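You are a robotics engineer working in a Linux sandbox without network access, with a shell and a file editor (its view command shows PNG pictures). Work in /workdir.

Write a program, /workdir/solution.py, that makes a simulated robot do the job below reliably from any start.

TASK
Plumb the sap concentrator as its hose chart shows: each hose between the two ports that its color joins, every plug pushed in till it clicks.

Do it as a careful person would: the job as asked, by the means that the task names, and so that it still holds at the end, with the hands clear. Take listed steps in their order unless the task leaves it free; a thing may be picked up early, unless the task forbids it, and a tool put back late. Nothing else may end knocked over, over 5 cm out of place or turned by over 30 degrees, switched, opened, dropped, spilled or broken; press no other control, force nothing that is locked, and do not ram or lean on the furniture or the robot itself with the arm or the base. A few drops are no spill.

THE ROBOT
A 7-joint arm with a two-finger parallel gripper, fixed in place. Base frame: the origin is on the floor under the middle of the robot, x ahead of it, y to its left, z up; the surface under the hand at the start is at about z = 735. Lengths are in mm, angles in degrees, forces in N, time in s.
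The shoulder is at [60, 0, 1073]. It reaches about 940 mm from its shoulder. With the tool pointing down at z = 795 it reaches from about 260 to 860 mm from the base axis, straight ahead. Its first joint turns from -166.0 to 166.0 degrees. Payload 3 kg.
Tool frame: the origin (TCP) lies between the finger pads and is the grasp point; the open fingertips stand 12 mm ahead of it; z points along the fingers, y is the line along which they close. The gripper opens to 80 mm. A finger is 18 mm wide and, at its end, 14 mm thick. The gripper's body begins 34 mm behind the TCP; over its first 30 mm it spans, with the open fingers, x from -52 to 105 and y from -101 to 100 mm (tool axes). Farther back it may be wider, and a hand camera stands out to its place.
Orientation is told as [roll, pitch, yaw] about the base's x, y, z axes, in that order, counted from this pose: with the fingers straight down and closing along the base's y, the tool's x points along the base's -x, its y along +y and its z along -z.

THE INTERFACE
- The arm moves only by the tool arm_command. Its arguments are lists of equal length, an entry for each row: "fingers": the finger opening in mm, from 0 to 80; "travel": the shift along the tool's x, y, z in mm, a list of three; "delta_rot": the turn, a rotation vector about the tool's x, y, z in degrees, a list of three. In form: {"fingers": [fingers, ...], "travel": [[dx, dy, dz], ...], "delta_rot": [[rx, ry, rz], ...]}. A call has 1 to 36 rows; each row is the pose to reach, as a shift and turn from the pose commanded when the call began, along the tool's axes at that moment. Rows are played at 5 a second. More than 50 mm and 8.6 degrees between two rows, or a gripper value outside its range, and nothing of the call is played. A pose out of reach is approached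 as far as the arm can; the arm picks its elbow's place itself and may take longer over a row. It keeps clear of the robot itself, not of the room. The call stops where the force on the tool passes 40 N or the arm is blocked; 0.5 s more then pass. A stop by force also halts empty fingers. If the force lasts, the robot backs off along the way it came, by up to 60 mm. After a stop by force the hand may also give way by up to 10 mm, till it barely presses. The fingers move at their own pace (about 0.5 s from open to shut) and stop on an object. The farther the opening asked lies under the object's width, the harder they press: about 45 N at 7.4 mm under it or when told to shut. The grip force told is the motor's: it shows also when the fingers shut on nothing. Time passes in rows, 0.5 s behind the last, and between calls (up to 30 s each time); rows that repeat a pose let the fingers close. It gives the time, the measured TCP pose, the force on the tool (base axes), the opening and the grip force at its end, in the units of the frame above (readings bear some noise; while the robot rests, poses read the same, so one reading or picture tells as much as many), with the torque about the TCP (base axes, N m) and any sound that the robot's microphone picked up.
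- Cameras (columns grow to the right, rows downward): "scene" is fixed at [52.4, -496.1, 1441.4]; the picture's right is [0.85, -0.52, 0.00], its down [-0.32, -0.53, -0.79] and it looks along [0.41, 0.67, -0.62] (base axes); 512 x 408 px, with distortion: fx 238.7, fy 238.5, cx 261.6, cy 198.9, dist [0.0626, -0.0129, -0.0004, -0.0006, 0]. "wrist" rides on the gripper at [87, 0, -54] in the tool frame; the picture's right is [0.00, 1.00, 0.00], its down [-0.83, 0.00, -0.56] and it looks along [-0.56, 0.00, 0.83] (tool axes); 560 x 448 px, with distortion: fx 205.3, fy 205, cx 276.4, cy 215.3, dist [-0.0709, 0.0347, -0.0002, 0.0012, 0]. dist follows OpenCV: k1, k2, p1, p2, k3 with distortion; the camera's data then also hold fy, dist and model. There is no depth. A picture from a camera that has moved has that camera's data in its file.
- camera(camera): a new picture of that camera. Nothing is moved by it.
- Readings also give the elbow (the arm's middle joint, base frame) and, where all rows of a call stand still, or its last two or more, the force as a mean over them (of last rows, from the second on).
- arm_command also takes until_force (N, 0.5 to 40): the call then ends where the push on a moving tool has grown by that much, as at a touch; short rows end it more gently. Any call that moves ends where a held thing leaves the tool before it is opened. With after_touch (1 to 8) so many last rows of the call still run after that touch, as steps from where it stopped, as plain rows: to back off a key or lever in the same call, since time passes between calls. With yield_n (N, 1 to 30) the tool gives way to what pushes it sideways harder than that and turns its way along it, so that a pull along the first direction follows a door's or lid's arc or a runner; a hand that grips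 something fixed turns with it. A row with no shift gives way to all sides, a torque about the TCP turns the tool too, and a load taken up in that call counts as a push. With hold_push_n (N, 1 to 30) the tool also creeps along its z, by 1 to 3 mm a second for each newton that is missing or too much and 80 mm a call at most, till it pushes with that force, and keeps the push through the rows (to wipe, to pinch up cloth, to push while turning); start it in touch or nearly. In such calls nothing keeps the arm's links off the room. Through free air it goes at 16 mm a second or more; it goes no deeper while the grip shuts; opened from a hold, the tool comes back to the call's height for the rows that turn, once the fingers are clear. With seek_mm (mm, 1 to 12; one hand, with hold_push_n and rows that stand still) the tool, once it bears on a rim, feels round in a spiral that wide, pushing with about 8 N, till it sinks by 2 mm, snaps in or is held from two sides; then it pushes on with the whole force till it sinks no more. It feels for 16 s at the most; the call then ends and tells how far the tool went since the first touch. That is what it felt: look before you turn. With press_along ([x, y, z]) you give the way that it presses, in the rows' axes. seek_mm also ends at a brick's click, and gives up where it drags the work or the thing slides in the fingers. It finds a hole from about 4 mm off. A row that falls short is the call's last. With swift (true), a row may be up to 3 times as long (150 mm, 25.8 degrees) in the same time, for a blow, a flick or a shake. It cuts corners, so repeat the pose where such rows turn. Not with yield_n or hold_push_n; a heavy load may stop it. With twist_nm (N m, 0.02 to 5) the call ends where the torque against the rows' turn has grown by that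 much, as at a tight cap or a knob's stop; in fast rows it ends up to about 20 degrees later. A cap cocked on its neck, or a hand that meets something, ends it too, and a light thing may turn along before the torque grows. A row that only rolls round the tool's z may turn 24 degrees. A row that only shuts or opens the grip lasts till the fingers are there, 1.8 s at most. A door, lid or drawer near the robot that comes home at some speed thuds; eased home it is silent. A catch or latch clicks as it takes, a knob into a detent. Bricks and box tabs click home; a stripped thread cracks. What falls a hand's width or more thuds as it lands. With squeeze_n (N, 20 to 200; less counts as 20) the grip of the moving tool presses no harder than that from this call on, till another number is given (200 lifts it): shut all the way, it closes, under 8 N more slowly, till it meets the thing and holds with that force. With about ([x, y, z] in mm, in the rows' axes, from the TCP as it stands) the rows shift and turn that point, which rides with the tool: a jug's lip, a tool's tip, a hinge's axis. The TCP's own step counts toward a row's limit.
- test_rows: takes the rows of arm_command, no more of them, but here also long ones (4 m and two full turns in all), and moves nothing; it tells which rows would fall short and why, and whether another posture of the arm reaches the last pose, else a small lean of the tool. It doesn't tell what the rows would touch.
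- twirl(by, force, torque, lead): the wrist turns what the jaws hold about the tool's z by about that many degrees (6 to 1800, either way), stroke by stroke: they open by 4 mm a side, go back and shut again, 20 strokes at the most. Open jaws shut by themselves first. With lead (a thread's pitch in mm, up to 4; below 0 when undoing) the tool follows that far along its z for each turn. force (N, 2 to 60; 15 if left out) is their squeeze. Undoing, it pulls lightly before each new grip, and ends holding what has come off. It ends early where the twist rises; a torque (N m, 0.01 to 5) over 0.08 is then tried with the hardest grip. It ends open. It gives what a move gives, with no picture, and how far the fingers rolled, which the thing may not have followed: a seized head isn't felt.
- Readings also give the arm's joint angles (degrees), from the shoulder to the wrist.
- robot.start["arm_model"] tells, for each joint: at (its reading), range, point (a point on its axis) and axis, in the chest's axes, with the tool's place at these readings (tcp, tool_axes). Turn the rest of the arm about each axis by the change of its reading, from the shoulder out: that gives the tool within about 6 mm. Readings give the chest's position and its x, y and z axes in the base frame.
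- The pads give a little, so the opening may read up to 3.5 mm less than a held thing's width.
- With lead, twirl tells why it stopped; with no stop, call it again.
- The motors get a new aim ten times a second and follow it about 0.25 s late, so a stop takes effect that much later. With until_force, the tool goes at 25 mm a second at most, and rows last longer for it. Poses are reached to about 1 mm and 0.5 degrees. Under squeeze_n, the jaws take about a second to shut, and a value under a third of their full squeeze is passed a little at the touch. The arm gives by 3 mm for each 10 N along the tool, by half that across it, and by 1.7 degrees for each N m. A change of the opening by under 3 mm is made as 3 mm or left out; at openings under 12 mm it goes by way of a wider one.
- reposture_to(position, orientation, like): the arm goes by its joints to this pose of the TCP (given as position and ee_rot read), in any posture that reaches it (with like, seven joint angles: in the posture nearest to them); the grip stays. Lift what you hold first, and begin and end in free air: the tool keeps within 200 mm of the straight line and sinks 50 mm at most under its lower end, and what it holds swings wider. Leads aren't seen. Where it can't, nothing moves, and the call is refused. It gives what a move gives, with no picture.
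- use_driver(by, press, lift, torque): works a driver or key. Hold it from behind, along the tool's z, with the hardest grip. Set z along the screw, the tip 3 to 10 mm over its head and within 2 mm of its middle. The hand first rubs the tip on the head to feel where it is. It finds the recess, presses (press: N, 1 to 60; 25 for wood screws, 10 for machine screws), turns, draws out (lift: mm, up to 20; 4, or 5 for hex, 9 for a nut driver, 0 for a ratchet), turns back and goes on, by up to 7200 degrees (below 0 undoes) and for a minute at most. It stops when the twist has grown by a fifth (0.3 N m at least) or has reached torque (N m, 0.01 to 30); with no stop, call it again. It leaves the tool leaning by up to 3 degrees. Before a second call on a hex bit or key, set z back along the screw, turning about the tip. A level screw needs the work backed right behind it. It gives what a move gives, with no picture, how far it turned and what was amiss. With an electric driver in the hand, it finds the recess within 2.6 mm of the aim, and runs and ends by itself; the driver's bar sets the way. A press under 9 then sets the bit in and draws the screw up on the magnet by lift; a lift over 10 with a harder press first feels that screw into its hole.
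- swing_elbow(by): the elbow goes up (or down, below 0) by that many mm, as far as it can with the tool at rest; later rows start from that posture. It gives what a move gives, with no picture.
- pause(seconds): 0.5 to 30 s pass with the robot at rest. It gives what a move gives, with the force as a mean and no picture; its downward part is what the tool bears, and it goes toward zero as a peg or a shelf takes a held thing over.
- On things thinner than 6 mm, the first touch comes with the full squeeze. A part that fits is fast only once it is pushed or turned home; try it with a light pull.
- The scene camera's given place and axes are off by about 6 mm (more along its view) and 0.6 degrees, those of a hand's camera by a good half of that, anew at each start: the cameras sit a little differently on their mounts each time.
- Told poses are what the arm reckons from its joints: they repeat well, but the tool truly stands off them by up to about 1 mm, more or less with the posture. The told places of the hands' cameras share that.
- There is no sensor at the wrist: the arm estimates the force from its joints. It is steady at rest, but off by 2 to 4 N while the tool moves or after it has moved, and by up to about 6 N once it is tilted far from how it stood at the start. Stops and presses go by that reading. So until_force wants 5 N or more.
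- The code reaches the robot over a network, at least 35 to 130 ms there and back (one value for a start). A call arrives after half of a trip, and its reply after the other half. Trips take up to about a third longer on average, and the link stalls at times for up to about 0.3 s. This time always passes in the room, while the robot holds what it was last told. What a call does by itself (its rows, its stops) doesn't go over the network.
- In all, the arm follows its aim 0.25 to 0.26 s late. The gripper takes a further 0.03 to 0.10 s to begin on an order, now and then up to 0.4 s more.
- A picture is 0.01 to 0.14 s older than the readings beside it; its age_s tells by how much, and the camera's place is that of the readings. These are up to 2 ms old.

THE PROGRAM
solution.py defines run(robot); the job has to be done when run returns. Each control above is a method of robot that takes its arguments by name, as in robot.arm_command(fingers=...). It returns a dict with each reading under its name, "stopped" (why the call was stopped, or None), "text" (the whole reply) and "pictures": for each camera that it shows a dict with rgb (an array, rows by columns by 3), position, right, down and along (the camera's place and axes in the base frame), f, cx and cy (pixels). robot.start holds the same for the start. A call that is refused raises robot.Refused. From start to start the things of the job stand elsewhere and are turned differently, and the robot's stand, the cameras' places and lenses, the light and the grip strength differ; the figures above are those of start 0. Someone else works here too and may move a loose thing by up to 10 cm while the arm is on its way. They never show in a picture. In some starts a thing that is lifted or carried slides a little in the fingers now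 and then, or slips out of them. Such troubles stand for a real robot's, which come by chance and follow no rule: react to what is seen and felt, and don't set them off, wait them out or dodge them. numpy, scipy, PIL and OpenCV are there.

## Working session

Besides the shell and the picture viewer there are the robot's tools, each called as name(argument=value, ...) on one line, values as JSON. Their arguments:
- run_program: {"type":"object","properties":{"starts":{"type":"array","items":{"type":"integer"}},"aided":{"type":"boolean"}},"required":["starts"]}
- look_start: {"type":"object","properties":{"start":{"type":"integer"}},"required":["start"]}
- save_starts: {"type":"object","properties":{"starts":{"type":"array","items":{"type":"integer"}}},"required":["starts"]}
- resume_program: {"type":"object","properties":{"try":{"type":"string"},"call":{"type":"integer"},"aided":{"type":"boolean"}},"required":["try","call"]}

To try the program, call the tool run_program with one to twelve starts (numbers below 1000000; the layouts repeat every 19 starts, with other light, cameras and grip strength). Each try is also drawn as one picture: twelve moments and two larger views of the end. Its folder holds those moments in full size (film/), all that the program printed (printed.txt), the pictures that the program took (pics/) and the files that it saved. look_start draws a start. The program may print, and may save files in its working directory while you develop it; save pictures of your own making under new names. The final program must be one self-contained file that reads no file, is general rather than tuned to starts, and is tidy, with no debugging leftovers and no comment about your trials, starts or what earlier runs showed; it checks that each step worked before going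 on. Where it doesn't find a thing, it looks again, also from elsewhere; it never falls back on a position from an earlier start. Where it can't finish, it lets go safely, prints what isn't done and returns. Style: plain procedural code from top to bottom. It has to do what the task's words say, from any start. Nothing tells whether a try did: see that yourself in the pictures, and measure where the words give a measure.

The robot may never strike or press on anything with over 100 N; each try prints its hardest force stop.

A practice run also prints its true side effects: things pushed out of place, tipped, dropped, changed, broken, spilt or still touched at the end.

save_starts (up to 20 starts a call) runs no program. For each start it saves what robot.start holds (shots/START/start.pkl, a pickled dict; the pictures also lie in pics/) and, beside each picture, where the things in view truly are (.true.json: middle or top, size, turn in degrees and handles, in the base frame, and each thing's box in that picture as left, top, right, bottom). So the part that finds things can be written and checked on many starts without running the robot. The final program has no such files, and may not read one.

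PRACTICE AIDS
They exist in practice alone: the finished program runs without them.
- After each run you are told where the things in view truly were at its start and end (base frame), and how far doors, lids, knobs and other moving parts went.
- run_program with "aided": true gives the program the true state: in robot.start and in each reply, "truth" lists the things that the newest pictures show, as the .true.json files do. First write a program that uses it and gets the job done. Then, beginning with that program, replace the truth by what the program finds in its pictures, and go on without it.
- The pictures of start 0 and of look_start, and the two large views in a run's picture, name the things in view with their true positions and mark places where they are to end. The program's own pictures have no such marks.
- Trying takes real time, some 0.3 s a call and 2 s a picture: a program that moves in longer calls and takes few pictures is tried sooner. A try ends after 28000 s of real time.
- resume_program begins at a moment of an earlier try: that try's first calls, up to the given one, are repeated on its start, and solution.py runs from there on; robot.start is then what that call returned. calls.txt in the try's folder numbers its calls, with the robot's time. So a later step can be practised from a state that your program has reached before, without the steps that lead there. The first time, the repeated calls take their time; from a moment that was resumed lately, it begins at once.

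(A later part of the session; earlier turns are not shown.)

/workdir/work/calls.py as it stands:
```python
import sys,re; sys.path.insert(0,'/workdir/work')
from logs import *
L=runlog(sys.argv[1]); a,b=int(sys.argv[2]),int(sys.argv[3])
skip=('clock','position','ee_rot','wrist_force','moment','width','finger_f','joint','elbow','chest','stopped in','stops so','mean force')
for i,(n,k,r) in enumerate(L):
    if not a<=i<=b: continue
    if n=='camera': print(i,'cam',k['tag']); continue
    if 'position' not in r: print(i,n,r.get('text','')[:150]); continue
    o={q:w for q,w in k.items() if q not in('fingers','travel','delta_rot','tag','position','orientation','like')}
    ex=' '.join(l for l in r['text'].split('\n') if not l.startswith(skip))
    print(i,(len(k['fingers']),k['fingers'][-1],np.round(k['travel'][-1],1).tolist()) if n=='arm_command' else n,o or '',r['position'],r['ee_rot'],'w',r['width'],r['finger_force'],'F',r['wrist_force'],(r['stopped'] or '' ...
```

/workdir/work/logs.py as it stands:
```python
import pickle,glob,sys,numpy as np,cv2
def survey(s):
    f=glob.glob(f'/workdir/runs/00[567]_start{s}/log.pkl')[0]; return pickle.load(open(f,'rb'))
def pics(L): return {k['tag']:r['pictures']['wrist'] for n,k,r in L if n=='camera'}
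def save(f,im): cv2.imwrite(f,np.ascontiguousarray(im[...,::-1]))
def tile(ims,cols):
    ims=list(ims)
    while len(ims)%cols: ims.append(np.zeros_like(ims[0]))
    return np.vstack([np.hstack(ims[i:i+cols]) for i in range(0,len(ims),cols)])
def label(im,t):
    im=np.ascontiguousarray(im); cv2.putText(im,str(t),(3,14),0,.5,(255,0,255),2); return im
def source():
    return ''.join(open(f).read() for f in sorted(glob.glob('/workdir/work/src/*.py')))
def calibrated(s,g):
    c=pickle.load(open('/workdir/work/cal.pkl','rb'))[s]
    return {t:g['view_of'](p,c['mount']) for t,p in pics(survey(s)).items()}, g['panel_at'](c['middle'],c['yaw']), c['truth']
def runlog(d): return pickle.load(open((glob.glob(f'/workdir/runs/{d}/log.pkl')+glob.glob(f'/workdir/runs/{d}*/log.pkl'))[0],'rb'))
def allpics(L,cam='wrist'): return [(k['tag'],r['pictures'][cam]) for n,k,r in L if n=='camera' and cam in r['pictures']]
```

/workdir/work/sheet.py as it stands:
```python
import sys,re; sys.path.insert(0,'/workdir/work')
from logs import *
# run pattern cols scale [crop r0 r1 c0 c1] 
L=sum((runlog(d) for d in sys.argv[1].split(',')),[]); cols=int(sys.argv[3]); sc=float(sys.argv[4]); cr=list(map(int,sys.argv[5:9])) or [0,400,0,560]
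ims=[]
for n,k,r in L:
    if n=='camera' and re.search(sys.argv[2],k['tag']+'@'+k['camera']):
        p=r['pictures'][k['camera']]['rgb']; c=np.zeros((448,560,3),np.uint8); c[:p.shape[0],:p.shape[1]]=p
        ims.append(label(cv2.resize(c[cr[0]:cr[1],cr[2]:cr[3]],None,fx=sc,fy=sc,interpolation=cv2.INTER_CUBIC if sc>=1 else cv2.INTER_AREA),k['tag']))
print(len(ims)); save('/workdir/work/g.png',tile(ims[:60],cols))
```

run_program(starts=[1,18], aided=true)

```text
start 1: the program ran to its end; ended at 56 s after 49 calls; force stops 0; side effects: sap white hose a is still touched; picture: runs/012_start1/film.png
truly, at the start (base frame, mm): white hose middle [238.0, 668.0, 785.0]; white hose plug middle [152.0, 734.0, 743.0], turned -85.0 degrees; white hose plug middle [283.0, 583.0, 766.0], turned -32.0 degrees; yellow hose middle [407.0, 574.0, 751.0]; yellow hose plug middle [324.0, 541.0, 766.0], turned -45.0 degrees; yellow hose plug middle [375.0, 491.0, 766.0], turned -45.0 degrees; green hose middle [498.0, 483.0, 751.0]; green hose plug middle [414.0, 451.0, 766.0], turned -45.0 degrees; green hose plug middle [465.0, 400.0, 766.0], turned -45.0 degrees; blue hose middle [588.0, 393.0, 751.0]; blue hose plug middle [505.0, 360.0, 766.0], turned -45.0 degrees; blue hose plug middle [556.0, 309.0, 766.0], turned -45.0 degrees; red hose middle [679.0, 302.0, 751.0]; red hose plug middle [595.0, 270.0, 766.0], turned -45.0 degrees; red hose plug middle [646.0, 219.0, 766.0], turned -45.0 degrees; hose rest middle [436.0, 422.0, 748.0], turned -45.0 degrees
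truly, at the end (base frame, mm): white hose middle [110.0, 502.0, 772.0]; white hose plug middle [202.0, 454.0, 817.0], turned 46.0 degrees; white hose plug middle [88.0, 465.0, 669.0], turned -175.0 degrees; yellow hose middle [394.0, 563.0, 751.0]; yellow hose plug middle [311.0, 527.0, 766.0], turned -43.0 degrees; yellow hose plug middle [364.0, 478.0, 766.0], turned -43.0 degrees; green hose middle [488.0, 476.0, 751.0]; green hose plug middle [405.0, 440.0, 766.0], turned -44.0 degrees; green hose plug middle [458.0, 392.0, 766.0], turned -43.0 degrees; blue hose middle [582.0, 388.0, 751.0]; blue hose plug middle [499.0, 353.0, 766.0], turned -44.0 degrees; blue hose plug middle [552.0, 304.0, 766.0], turned -44.0 degrees; red hose middle [677.0, 301.0, 751.0]; red hose plug middle [593.0, 267.0, 766.0], turned -45.0 degrees; red hose plug middle [646.0, 218.0, 766.0], turned -45.0 degrees; hose rest middle [428.0, 412.0, 748.0], turned -43.0 degrees
True [393.1 378.4 761. ] -w-----b-- rest v [64, 59]
s1.04 uvh [-423.   81.  -18.] tilt 88 top 59 barb -31 el 3
True t=33.1 uvh=[-414.   104.4  -11.3] w=16.6 F=[0.0, 1.1, -0.2]  mean force: [-0.06, 0.83, -0.22] [0.0, -9.9, -166.1] [-4.   0.   6.7]
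    white [-426.   79.  -18.] tilt 88 yaw -42 [731.0, 755.0]
    white [-222.   67.    5.] tilt 5 yaw 11 [740.0, 793.0]
t=46.3 uvh=[-183.5  -95.9   24.5] w=16.3 F=[-2.2, 0.9, -2.6]   22.2 tilt 29 [-23.8   5.2  16.8]
t=47.5 uvh=[-183.3  -89.    30.3] w=16.1 F=[-2.6, -0.7, -2.3]   20.9 tilt 18 [-22.2   5.4  18.9]
t=48.7 uvh=[-183.5  -81.1   34.4] w=16.1 F=[-4.9, -1.0, -0.5]   20.0 tilt 8 [-18.7   4.5  21.5]
t=50.0 uvh=[-183.6  -73.3   37.4] w=16.1 F=[-3.4, -1.5, -0.9]   20.4 tilt 3 [-15.9   5.1  24.8]
t=51.2 uvh=[-183.4  -74.5   37.5] w=16.1 F=[-5.1, -2.0, -0.4]   20.5 tilt 3 [-12.5   5.2  26.7]
t=52.6 uvh=[-183.3  -76.5   37.5] w=16.1 F=[-4.6, -1.1, -2.8]   19.9 tilt 3 [-6.7  5.4 27.7]
t=53.8 uvh=[-183.4  -76.9   37. ] w=16.1 F=[-3.4, -1.3, -1.5]   19.9 tilt 4 [-2.3  5.3 29. ]
11.569861803723507 1.0 -183.06966689343727 True
t=56.2 uvh=[-184.2  -83.9   85. ] w=15.6 F=[-1.4, 1.1, -1.0]   35.7 tilt 4 [-2.1  4.3 29. ]

start 18: the program ran to its end; ended at 57 s after 49 calls; force stops 0; side effects: none; picture: runs/012_start18/film.png
truly, at the start (base frame, mm): white hose middle [629.0, -211.0, 751.0]; white hose plug middle [597.0, -127.0, 766.0], turned -135.0 degrees; white hose plug middle [546.0, -178.0, 766.0], turned -135.0 degrees; yellow hose middle [539.0, -301.0, 751.0]; yellow hose plug middle [506.0, -218.0, 766.0], turned -135.0 degrees; yellow hose plug middle [455.0, -269.0, 766.0], turned -135.0 degrees; green hose middle [448.0, -392.0, 751.0]; green hose plug middle [416.0, -308.0, 766.0], turned -135.0 degrees; green hose plug middle [365.0, -359.0, 766.0], turned -135.0 degrees; blue hose middle [358.0, -482.0, 751.0]; blue hose plug middle [325.0, -399.0, 766.0], turned -135.0 degrees; blue hose plug middle [274.0, -450.0,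 766.0], turned -135.0 degrees; red hose middle [207.0, -607.0, 756.0]; red hose plug middle [235.0, -490.0, 766.0], turned -144.0 degrees; red hose plug middle [87.0, -640.0, 745.0], turned -126.0 degrees; hose rest middle [387.0, -330.0, 748.0], turned -135.0 degrees
truly, at the end (base frame, mm): white hose middle [629.0, -211.0, 751.0]; white hose plug middle [597.0, -127.0, 766.0], turned -135.0 degrees; white hose plug middle [546.0, -178.0, 766.0], turned -135.0 degrees; yellow hose middle [539.0, -301.0, 751.0]; yellow hose plug middle [506.0, -218.0, 766.0], turned -135.0 degrees; yellow hose plug middle [455.0, -269.0, 766.0], turned -135.0 degrees; green hose middle [448.0, -392.0, 751.0]; green hose plug middle [416.0, -308.0, 766.0], turned -135.0 degrees; green hose plug middle [365.0, -359.0, 766.0], turned -135.0 degrees; blue hose middle [358.0, -482.0, 751.0]; blue hose plug middle [325.0, -399.0, 766.0], turned -135.0 degrees; blue hose plug middle [274.0, -450.0, 766.0], turned -135.0 degrees; red hose middle [156.0, -521.0, 768.0]; red hose plug middle [232.0, -491.0, 766.0], turned 180.0 degrees; red hose plug middle [110.0, -425.0, 769.0], turned -65.0 degrees; hose rest middle [387.0, -330.0, 748.0], turned -135.0 degrees
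True [ 342.8 -287.9  761. ] wwyyggbbr- rest v [63, 63]
s0.99 uvh [431.  69. -18.] tilt 86 top -115 barb 155 el 7
True t=34.2 uvh=[424.6  44.9 -11.9] w=15.9 F=[3.5, -0.7, 0.9]  mean force: [3.2, -0.68, 0.89] [0.0, -10.3, -69.4] [-4.   0.   6.7]
    red [219.  67.   5.] tilt 3 yaw -9 [740.0, 792.0]
    red [430.  68. -16.] tilt 85 yaw 9 [733.0, 756.0]
t=45.9 uvh=[270.6 -95.4  25.6] w=16.2 F=[-1.3, 1.5, 1.4]   19.2 tilt 30 [-20.2   4.9  12.1]
t=47.2 uvh=[270.3 -90.1  30.4] w=16.4 F=[-3.5, 4.0, -0.9]   19.7 tilt 21 [-19.9   5.2  14.4]
t=48.5 uvh=[269.8 -82.2  34.2] w=16.6 F=[-1.6, 5.4, -1.2]   20.6 tilt 8 [-18.6   4.   17.6]
t=49.8 uvh=[270.1 -75.5  36.1] w=16.9 F=[-3.2, 6.2, -0.9]   22.5 tilt 6 [-17.2   4.3  19.8]
t=51.1 uvh=[270.  -75.9  37.1] w=17.1 F=[-2.5, 3.8, -0.9]   22.6 tilt 9 [-14.7   4.2  20.8]
t=52.9 uvh=[271.3 -74.5  38.1] w=14.3 F=[-1.5, 1.7, 2.0]   16.8 tilt 24 [-10.6   4.9  23.6]
t=54.2 uvh=[270.3 -75.4  37.4] w=13.1 F=[-0.8, -1.4, 1.7]   16.6 tilt 29 [-9.3  4.6 24.4]
14.083513677246366 1.0 271.0 False
t=56.5 uvh=[269.7 -83.3  84.9] w=0.0 F=[2.3, -0.1, -0.3]   11.1 tilt 75 [-15.4   8.3  77. ]
```

```bash
cd /workdir; python3 work/sheet.py 012_start1,012_start18 '(pivot)@wrist' 8 1.25 170 330 200 360; python3 work/calls.py 012_start1 26 36 | cut -c1-220
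```

```text
16
26 (4, 0.0, [0.0, 0.0, 0.0])  [174.4, 745.1, 749.7] [0.0, -9.9, -166.1] w 16.6 35.7 F [0.0, 1.1, -0.2]  
27 cam pinched
28 cam pinched
29 (7, 0.0, [-14.8, 0.1, -80.3])  [174.2, 744.8, 831.5] [-0.1, -9.9, -166.0] w 16.6 36.2 F [-1.3, 0.8, -0.6]  
30 (21, 0.0, [-60.6, 307.4, 10.7])  [187.9, 431.7, 829.7] [0.1, 0.1, 45.5] w 16.3 35.9 F [-1.3, 0.0, -1.0]  
31 (6, 0.0, [0.0, 0.0, 10.0])  [188.5, 431.3, 820.6] [0.3, 35.0, 45.4] w 16.3 36.1 F [-0.8, 0.9, -1.1]  
32 (4, 0.0, [-22.5, 0.0, 32.1]) {'until_force': 12} [188.6, 431.6, 781.0] [0.3, 35.0, 45.5] w 16.3 36.2 F [-0.6, 1.4, -0.9]  
33 (2, 0.0, [0.8, 0.9, -0.3]) {'until_force': 12} [187.6, 432.3, 782.0] [0.2, 34.9, 44.9] w 16.3 35.9 F [-1.5, 1.8, -0.4]  
34 (3, 0.0, [-7.4, -0.0, -11.0]) {'until_force': 25, 'squeeze_n': 20} [195.6, 440.5, 785.5] [-0.4, 35.1, 44.7] w 16.3 22.2 F [-2.2, 0.9, -2.6]  
35 cam pivot
36 (3, 0.0, [-2.7, 0.0, -9.0]) {'until_force': 25, 'squeeze_n': 20} [200.6, 445.2, 791.3] [-0.4, 35.2, 44.7] w 16.1 20.9 F [-2.6, -0.7, -2.3]  
```

View /workdir/work/g.png

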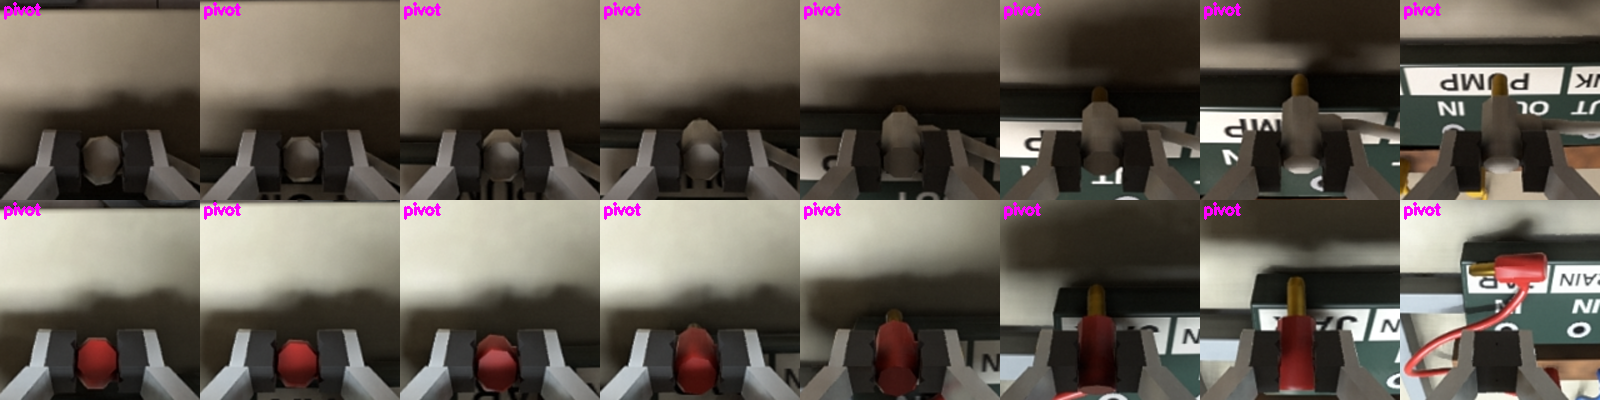

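```bash
cd /workdir; ls; ls work work/src; wc -l work/src/*
```

```text
pics
runs
shots
solution.py
start0
work
work:
a1.py
a10.py
a11.py
a12.py
a2.py
a3.py
a4.py
a5.py
a6.py
a7.py
a8.py
a9.py
base.py
cal.pkl
cal0.pkl
calls.py
debug.py
draw.py
e1.py
e2.py
e3.py
e4.py
e5.py
e6.py
e7.py
exp.py
exp2.py
g.png
g2.png
geo.py
grid.py
logs.py
m0.png
m12.png
m16.png
m4.png
m8.png
mkcal.py
mont.py
sheet.py
src

work/src:
00_head.py
10_motion.py
20_camera.py
30_panel.py
40_plugs.py
50_survey.py
60_hand.py
70_loose.py
   43 work/src/00_head.py
   94 work/src/10_motion.py
   55 work/src/20_camera.py
  101 work/src/30_panel.py
  152 work/src/40_plugs.py
   63 work/src/50_survey.py
  100 work/src/60_hand.py
  115 work/src/70_loose.py
  723 total
```

```bash
cd /workdir; cat work/src/00_head.py work/src/10_motion.py work/src/20_camera.py work/src/30_panel.py
```

```text
"""Plumb the sap concentrator as its hose chart shows.

Lengths are in mm, angles in degrees, forces in N. In the panel's frame u runs along the
row of ports as the chart is read, and v leads away from the robot, toward the chart.
"""
from types import SimpleNamespace

import cv2
import numpy as np
from scipy.ndimage import map_coordinates
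from scipy.optimize import least_squares
from scipy.spatial.transform import Rotation

UP = np.array([0.0, 0.0, 1.0])
TOOL_DOWN = np.diag([-1.0, 1.0, -1.0])

TABLE_Z = 735.0
PANEL_HEIGHT = 26.0
PORT_U = np.array([-263, -201, -147, -85, -31, 31, 85, 139, 201, 263], float)
RING_RADII = (4.8, 10.0)
CHART_ROW = (460.0, 210.0)
CHART_LEAN = 15.0
COLOURS = ("white", "yellow", "green", "blue", "red")
REST_SIZE = (624.0, 36.0)
SLOT_U = np.array([-292, -220, -164, -92, -36, 36, 92, 164, 220, 292], float)

# A plug's frame has its origin at the foot of the body, z up the body and y along the hose barb.
# Each part is a cylinder: start, end, radius and how its ends look.
PLUG_BODY = (np.array([0.0, 0.0, 0.0]), np.array([0.0, 0.0, 30.0]), 8.5, "flat")
PLUG_BARB = (np.array([0.0, 9.0, 12.0]), np.array([0.0, 25.0, 12.0]), 4.0, "hidden")
PLUG_PIN = (np.array([0.0, 0.0, 0.0]), np.array([0.0, 0.0, -16.3]), 3.7, "round")



# How the tool stands to an upright plug: camera opposite the barb, fingers on the flats beside it.
HOLD = np.array([[0.0, -1.0, 0.0], [-1.0, 0.0, 0.0], [0.0, 0.0, -1.0]])
GRIP_HEIGHT = 24.0
TRAVEL_HEIGHT = 85.0
OPENING = 31.0

# Poses from which the work area is looked over: u, v, height above the panel, yaw and pitch.
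LOOKOUTS = ((0, 65, 240, 0, 25), (310, 80, 160, 0, 12), (140, 40, 100, -40, 0),
            (0, 70, 100, 0, 0), (-140, 40, 100, 40, 0), (-310, 80, 160, 0, 12))
# ---------------------------------------------------------------- moving

def unit(vector):
    return vector / max(np.linalg.norm(vector), 1e-9)


def heading(degrees):
    return np.array([np.cos(np.radians(degrees)), np.sin(np.radians(degrees)), 0.0])


def bearing(vector):
    return np.degrees(np.arctan2(vector[1], vector[0]))


def wrap(degrees):
    return (degrees + 180.0) % 360.0 - 180.0


def turn(vector):
    return Rotation.from_rotvec(vector, degrees=True).as_matrix()


def turn_between(axes, other):
    return Rotation.from_matrix(axes.T @ other).as_rotvec(degrees=True)


def tool_axes(yaw, pitch=0.0, roll=0.0):
    return Rotation.from_euler("xyz", [roll, pitch, yaw], degrees=True).as_matrix() @ TOOL_DOWN


def take_reading(job, reply):
    job.reply = reply
    job.at = np.array(reply["position"], float)
    job.axes = tool_axes(*reply["ee_rot"][::-1])


def reset_aim(job):
    job.aim, job.aim_axes = job.at.copy(), job.axes.copy()


def follow(job, poses, **options):
    """Play a list of poses (place, axes) as rows. Returns False if the arm was stopped or fell short."""
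    for first in range(0, len(poses), 36):
        rows = poses[first:first + 36]
        take_reading(job, job.robot.arm_command(
            fingers=[job.fingers] * len(rows),
            travel=[(job.aim_axes.T @ (place - job.aim)).tolist() for place, _ in rows],
            delta_rot=[turn_between(job.aim_axes, axes).tolist() for _, axes in rows], **options))
        if job.reply["stopped"] or "out of reach" in job.reply["text"]:
            reset_aim(job)
            return False
        job.aim, job.aim_axes = rows[-1]
    return True


def straight(job, to, axes, step):
    shift, spin = to - job.aim, turn_between(job.aim_axes, axes)
    count = int(max(1, np.ceil(np.linalg.norm(shift) / step), np.ceil(np.linalg.norm(spin) / 7.5)))
    return [(job.aim + shift * part, job.aim_axes @ turn(spin * part)) for part in np.arange(1, count + 1) / count]


def move(job, to=None, axes=None, fingers=None, step=40.0, within=2.0, **options):
    """Go straight to a pose and trim what the reading is off by. Returns False if that failed."""
    to = job.aim if to is None else np.asarray(to, float)
    axes = job.aim_axes if axes is None else axes
    job.fingers = job.fingers if fingers is None else float(fingers)
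    for _ in range(3):
        if not follow(job, straight(job, to, axes, step) + [(to, axes)], **options):
            return False
        twist = np.linalg.norm(turn_between(job.axes, axes))
        if np.linalg.norm(job.at - to) <= within and twist <= max(within / 3, 0.4):
            break
        reset_aim(job)
    return True


def stand(job, rows, fingers=None, **options):
    """Rows that stay in place: to work the fingers, or to push by force."""
    job.fingers = job.fingers if fingers is None else float(fingers)
    follow(job, [(job.aim, job.aim_axes)] * rows, **options)
    if "hold_push_n" in options:
        reset_aim(job)



def repose(job, to, yaw, pitch=0.0):
    """Go to a pose in free air with the elbow up, whatever posture the arm has drifted into."""
    like = [bearing(to), 10, 0, 120, 0, 50 + pitch, wrap(bearing(to) - yaw)]
    try:
        take_reading(job, job.robot.reposture_to(position=to.tolist(), orientation=[0, pitch, wrap(yaw)], like=like))
        reset_aim(job)
    except job.robot.Refused:
        move(job, to, tool_axes(yaw, pitch))

# ---------------------------------------------------------------- cameras

def view_of(picture, mount=np.zeros(6)):
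    """A picture with its camera's pose, corrected by the mount's shift and turn."""
    told = np.array([picture["right"], picture["down"], picture["along"]], float)
    return SimpleNamespace(
        picture=picture, rgb=picture["rgb"], layers={}, place=np.array(picture["position"]) + mount[:3] @ told,
        axes=turn(mount[3:]) @ told, dist=np.array(picture["dist"], float),
        focal=np.array([picture["f"], picture["fy"]]), middle=np.array([picture["cx"], picture["cy"]]))


def look(job):
    return view_of(job.robot.camera(camera="wrist")["pictures"]["wrist"], job.mount)


def project(view, points):
    local = (np.asarray(points, float) - view.place) @ view.axes.T
    depth = np.maximum(local[..., 2], 1e-3)
    x, y = local[..., 0] / depth, local[..., 1] / depth
    k1, k2, p1, p2, k3 = view.dist
    r2 = np.minimum(x * x + y * y, 4.0)
    gain = 1 + r2 * (k1 + r2 * (k2 + r2 * k3))
    flat = np.stack([x * gain + 2 * p1 * x * y + p2 * (r2 + 2 * x * x),
                     y * gain + 2 * p2 * x * y + p1 * (r2 + 2 * y * y)], -1)
    return np.where((r2 < 4.0)[..., None], flat * view.focal + view.middle, -1e4)


def in_sight(view, points):
    """Whether points fall into the part of the hand camera's picture that the hand leaves free."""
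    pixels = project(view, points)
    return ((pixels > 3) & (pixels < [view.rgb.shape[1] - 4, 0.62 * len(view.rgb)])).all(-1)


def plane_grid(origin, across, along, half_across, half_along, step):
    """Points on a plane: columns follow `across`, rows follow `along`."""
    columns = np.arange(-round(half_across / step), round(half_across / step) + 1) * step
    rows = np.arange(-round(half_along / step), round(half_along / step) + 1) * step
    return origin + columns[None, :, None] * across + rows[:, None, None] * along


def sample(view, grid, image=None):
    pixels = project(view, grid).astype(np.float32)
    return cv2.remap(view.rgb if image is None else image, pixels[..., 0], pixels[..., 1], cv2.INTER_LINEAR)


def colour_masks(rgb):
    hue, sat, val = np.moveaxis(cv2.cvtColor(rgb, cv2.COLOR_RGB2HSV).astype(int), -1, 0)
    hue, lit = 2 * hue, val > 50
    return {"red": lit & (sat > 130) & ((hue < 10) | (hue > 340)),
            "yellow": lit & (sat > 130) & (hue > 38) & (hue < 65),
            "green": lit & (sat > 100) & (hue > 95) & (hue < 160),
            "blue": lit & (sat > 120) & (hue > 200) & (hue < 240),
            "panel": (sat > 30) & (val < 170) & (hue > 100) & (hue < 190)}


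# ---------------------------------------------------------------- the port panel

def guess_panel(views):
    """Rough middle and direction of the port row: a green strip with coloured hoses behind it."""
    step = 5.0
    grid = plane_grid((TABLE_Z + 20) * UP, heading(0), heading(90), 1000, 1000, step)
    size, mid = len(grid), len(grid) // 2
    maps = {}
    for view in views:
        for name, mask in colour_masks(sample(view, grid)).items():
            maps[name] = np.maximum(maps.get(name, 0), mask.astype(np.float32))
    best = (-1.0, None, None)
    for yaw in range(-180, 180, 4):
        matrix = cv2.getRotationMatrix2D((mid, mid), yaw, 1)
        turned = {name: cv2.warpAffine(mask, matrix, (size, size)) for name, mask in maps.items()}
        score = 2 * np.roll(cv2.blur(turned["panel"], (116, 12)), 4, 0)
        for name, u in (("yellow", -128), ("green", 0), ("blue", 128), ("red", 256)):
            share = np.roll(cv2.blur(turned[name], (20, 24)), (-24, -round(u / step)), (0, 1))
            score += np.minimum(share / 0.1, 1) * (share < 0.6)
        score[:mid + 50] = score[:, :mid - 80] = score[:, mid + 80:] = 0
        row, column = np.unravel_index(score.argmax(), score.shape)
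        if score.max() > best[0]:
            middle = step * ((column - mid) * heading(yaw) + (row - mid) * heading(yaw + 90))
            best = (score.max(), middle + (TABLE_Z + PANEL_HEIGHT) * UP, float(yaw))
    return best[1:]


def panel_at(middle, yaw):
    u, v = heading(yaw), heading(yaw + 90)
    return SimpleNamespace(middle=middle, yaw=yaw, u=u, v=v, ports=middle + PORT_U[:, None] * u)


def on_panel(panel, u, v, height):
    return panel.middle + u * panel.u + v * panel.v + height * UP


def ring_match(view, grid, step):
    """How much each place of a level grid looks like a port's ring, with the places."""
    half = round(13 / step)
    radius = np.hypot(*np.mgrid[-half:half + 1, -half:half + 1]) * step
    ring = ((radius > RING_RADII[0]) & (radius < RING_RADII[1])).astype(np.float32)
    grey = sample(view, grid, view.rgb.mean(2).astype(np.float32))
    match = cv2.matchTemplate(grey, cv2.GaussianBlur(ring, (0, 0), max(0.8, 0.7 / step)), cv2.TM_CCOEFF_NORMED)
    return np.nan_to_num(match), grid[half:-half, half:-half]


def find_port_row(view, middle, yaw):
    """The row of ten rings near a guess, or None."""
    step = 1.5
    match, places = ring_match(view, plane_grid(middle, heading(yaw), heading(yaw + 90), 440, 180, step), step)
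    match = cv2.GaussianBlur(cv2.dilate(np.clip(match, 0, 1) ** 2, np.ones((3, 3))), (0, 0), 1)
    best = (0.0, None, None)
    for scale in np.arange(0.96, 1.041, 0.01):
        for skew in np.arange(-20, 20.1, 0.5):
            shifts = np.rint(scale * PORT_U[:, None] * heading(skew)[1::-1] / step).astype(int)
            score = sum(np.roll(match, tuple(-shift), (0, 1)) for shift in shifts) / len(shifts)
            if score.max() > best[0]:
                best = (score.max(), places[np.unravel_index(score.argmax(), score.shape)], yaw + skew)
    return panel_at(*best[1:]) if best[0] > 0.3 else None


def peak_offset(before, peak, after):
    return (before - after) / (2 * min(before + after - 2 * peak, -1e-9))


def find_ring(view, near, reach):
    """The middle of the ring within `reach` of a place, or None."""
    step = 0.5
    match, places = ring_match(view, plane_grid(near, heading(0), heading(90), 13 + reach, 13 + reach, step), step)
    row, column = np.unravel_index(match.argmax(), match.shape)
    if match.max() < 0.85 or min(row, column) == 0 or max(row, column) == len(match) - 1:
        return None
    return places[row, column] + step * np.array([peak_offset(*match[row, column - 1:column + 2]),
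                                                  peak_offset(*match[row - 1:row + 2, column]), 0])


def calibrate(job, pictures):
    """Fit the panel's pose and the hand camera's mount to the rings seen from several sides."""
    fit = np.r_[job.mount, job.panel.middle, job.panel.yaw]
    for reach in (12, 4):
        seen = []
        for picture in pictures:
            view = view_of(picture, fit[:6])
            rings = {k: find_ring(view, port, reach) for k, port in enumerate(panel_at(fit[6:9], fit[9]).ports)}
            found = [k for k in rings if rings[k] is not None]
            if found:
                seen.append((picture, found, project(view, [rings[k] for k in found])))
        if len(seen) < 3:
            return False

        def misfit(x):
            ports = panel_at(x[6:9], x[9]).ports
            errors = [(project(view_of(picture, x[:6]), ports[found]) - pixels).ravel() for picture, found, pixels in seen]
            return np.concatenate(errors + [x[:3] / 10, x[3:6], [(x[8] - TABLE_Z - PANEL_HEIGHT) / 1.5]])

        result = least_squares(misfit, fit, loss="soft_l1", f_scale=0.4)
        fit = result.x
    job.mount, job.panel = fit[:6], panel_at(fit[6:9], fit[9])
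    return len(result.fun) > 40 and np.median(np.abs(result.fun)) < 0.5
```

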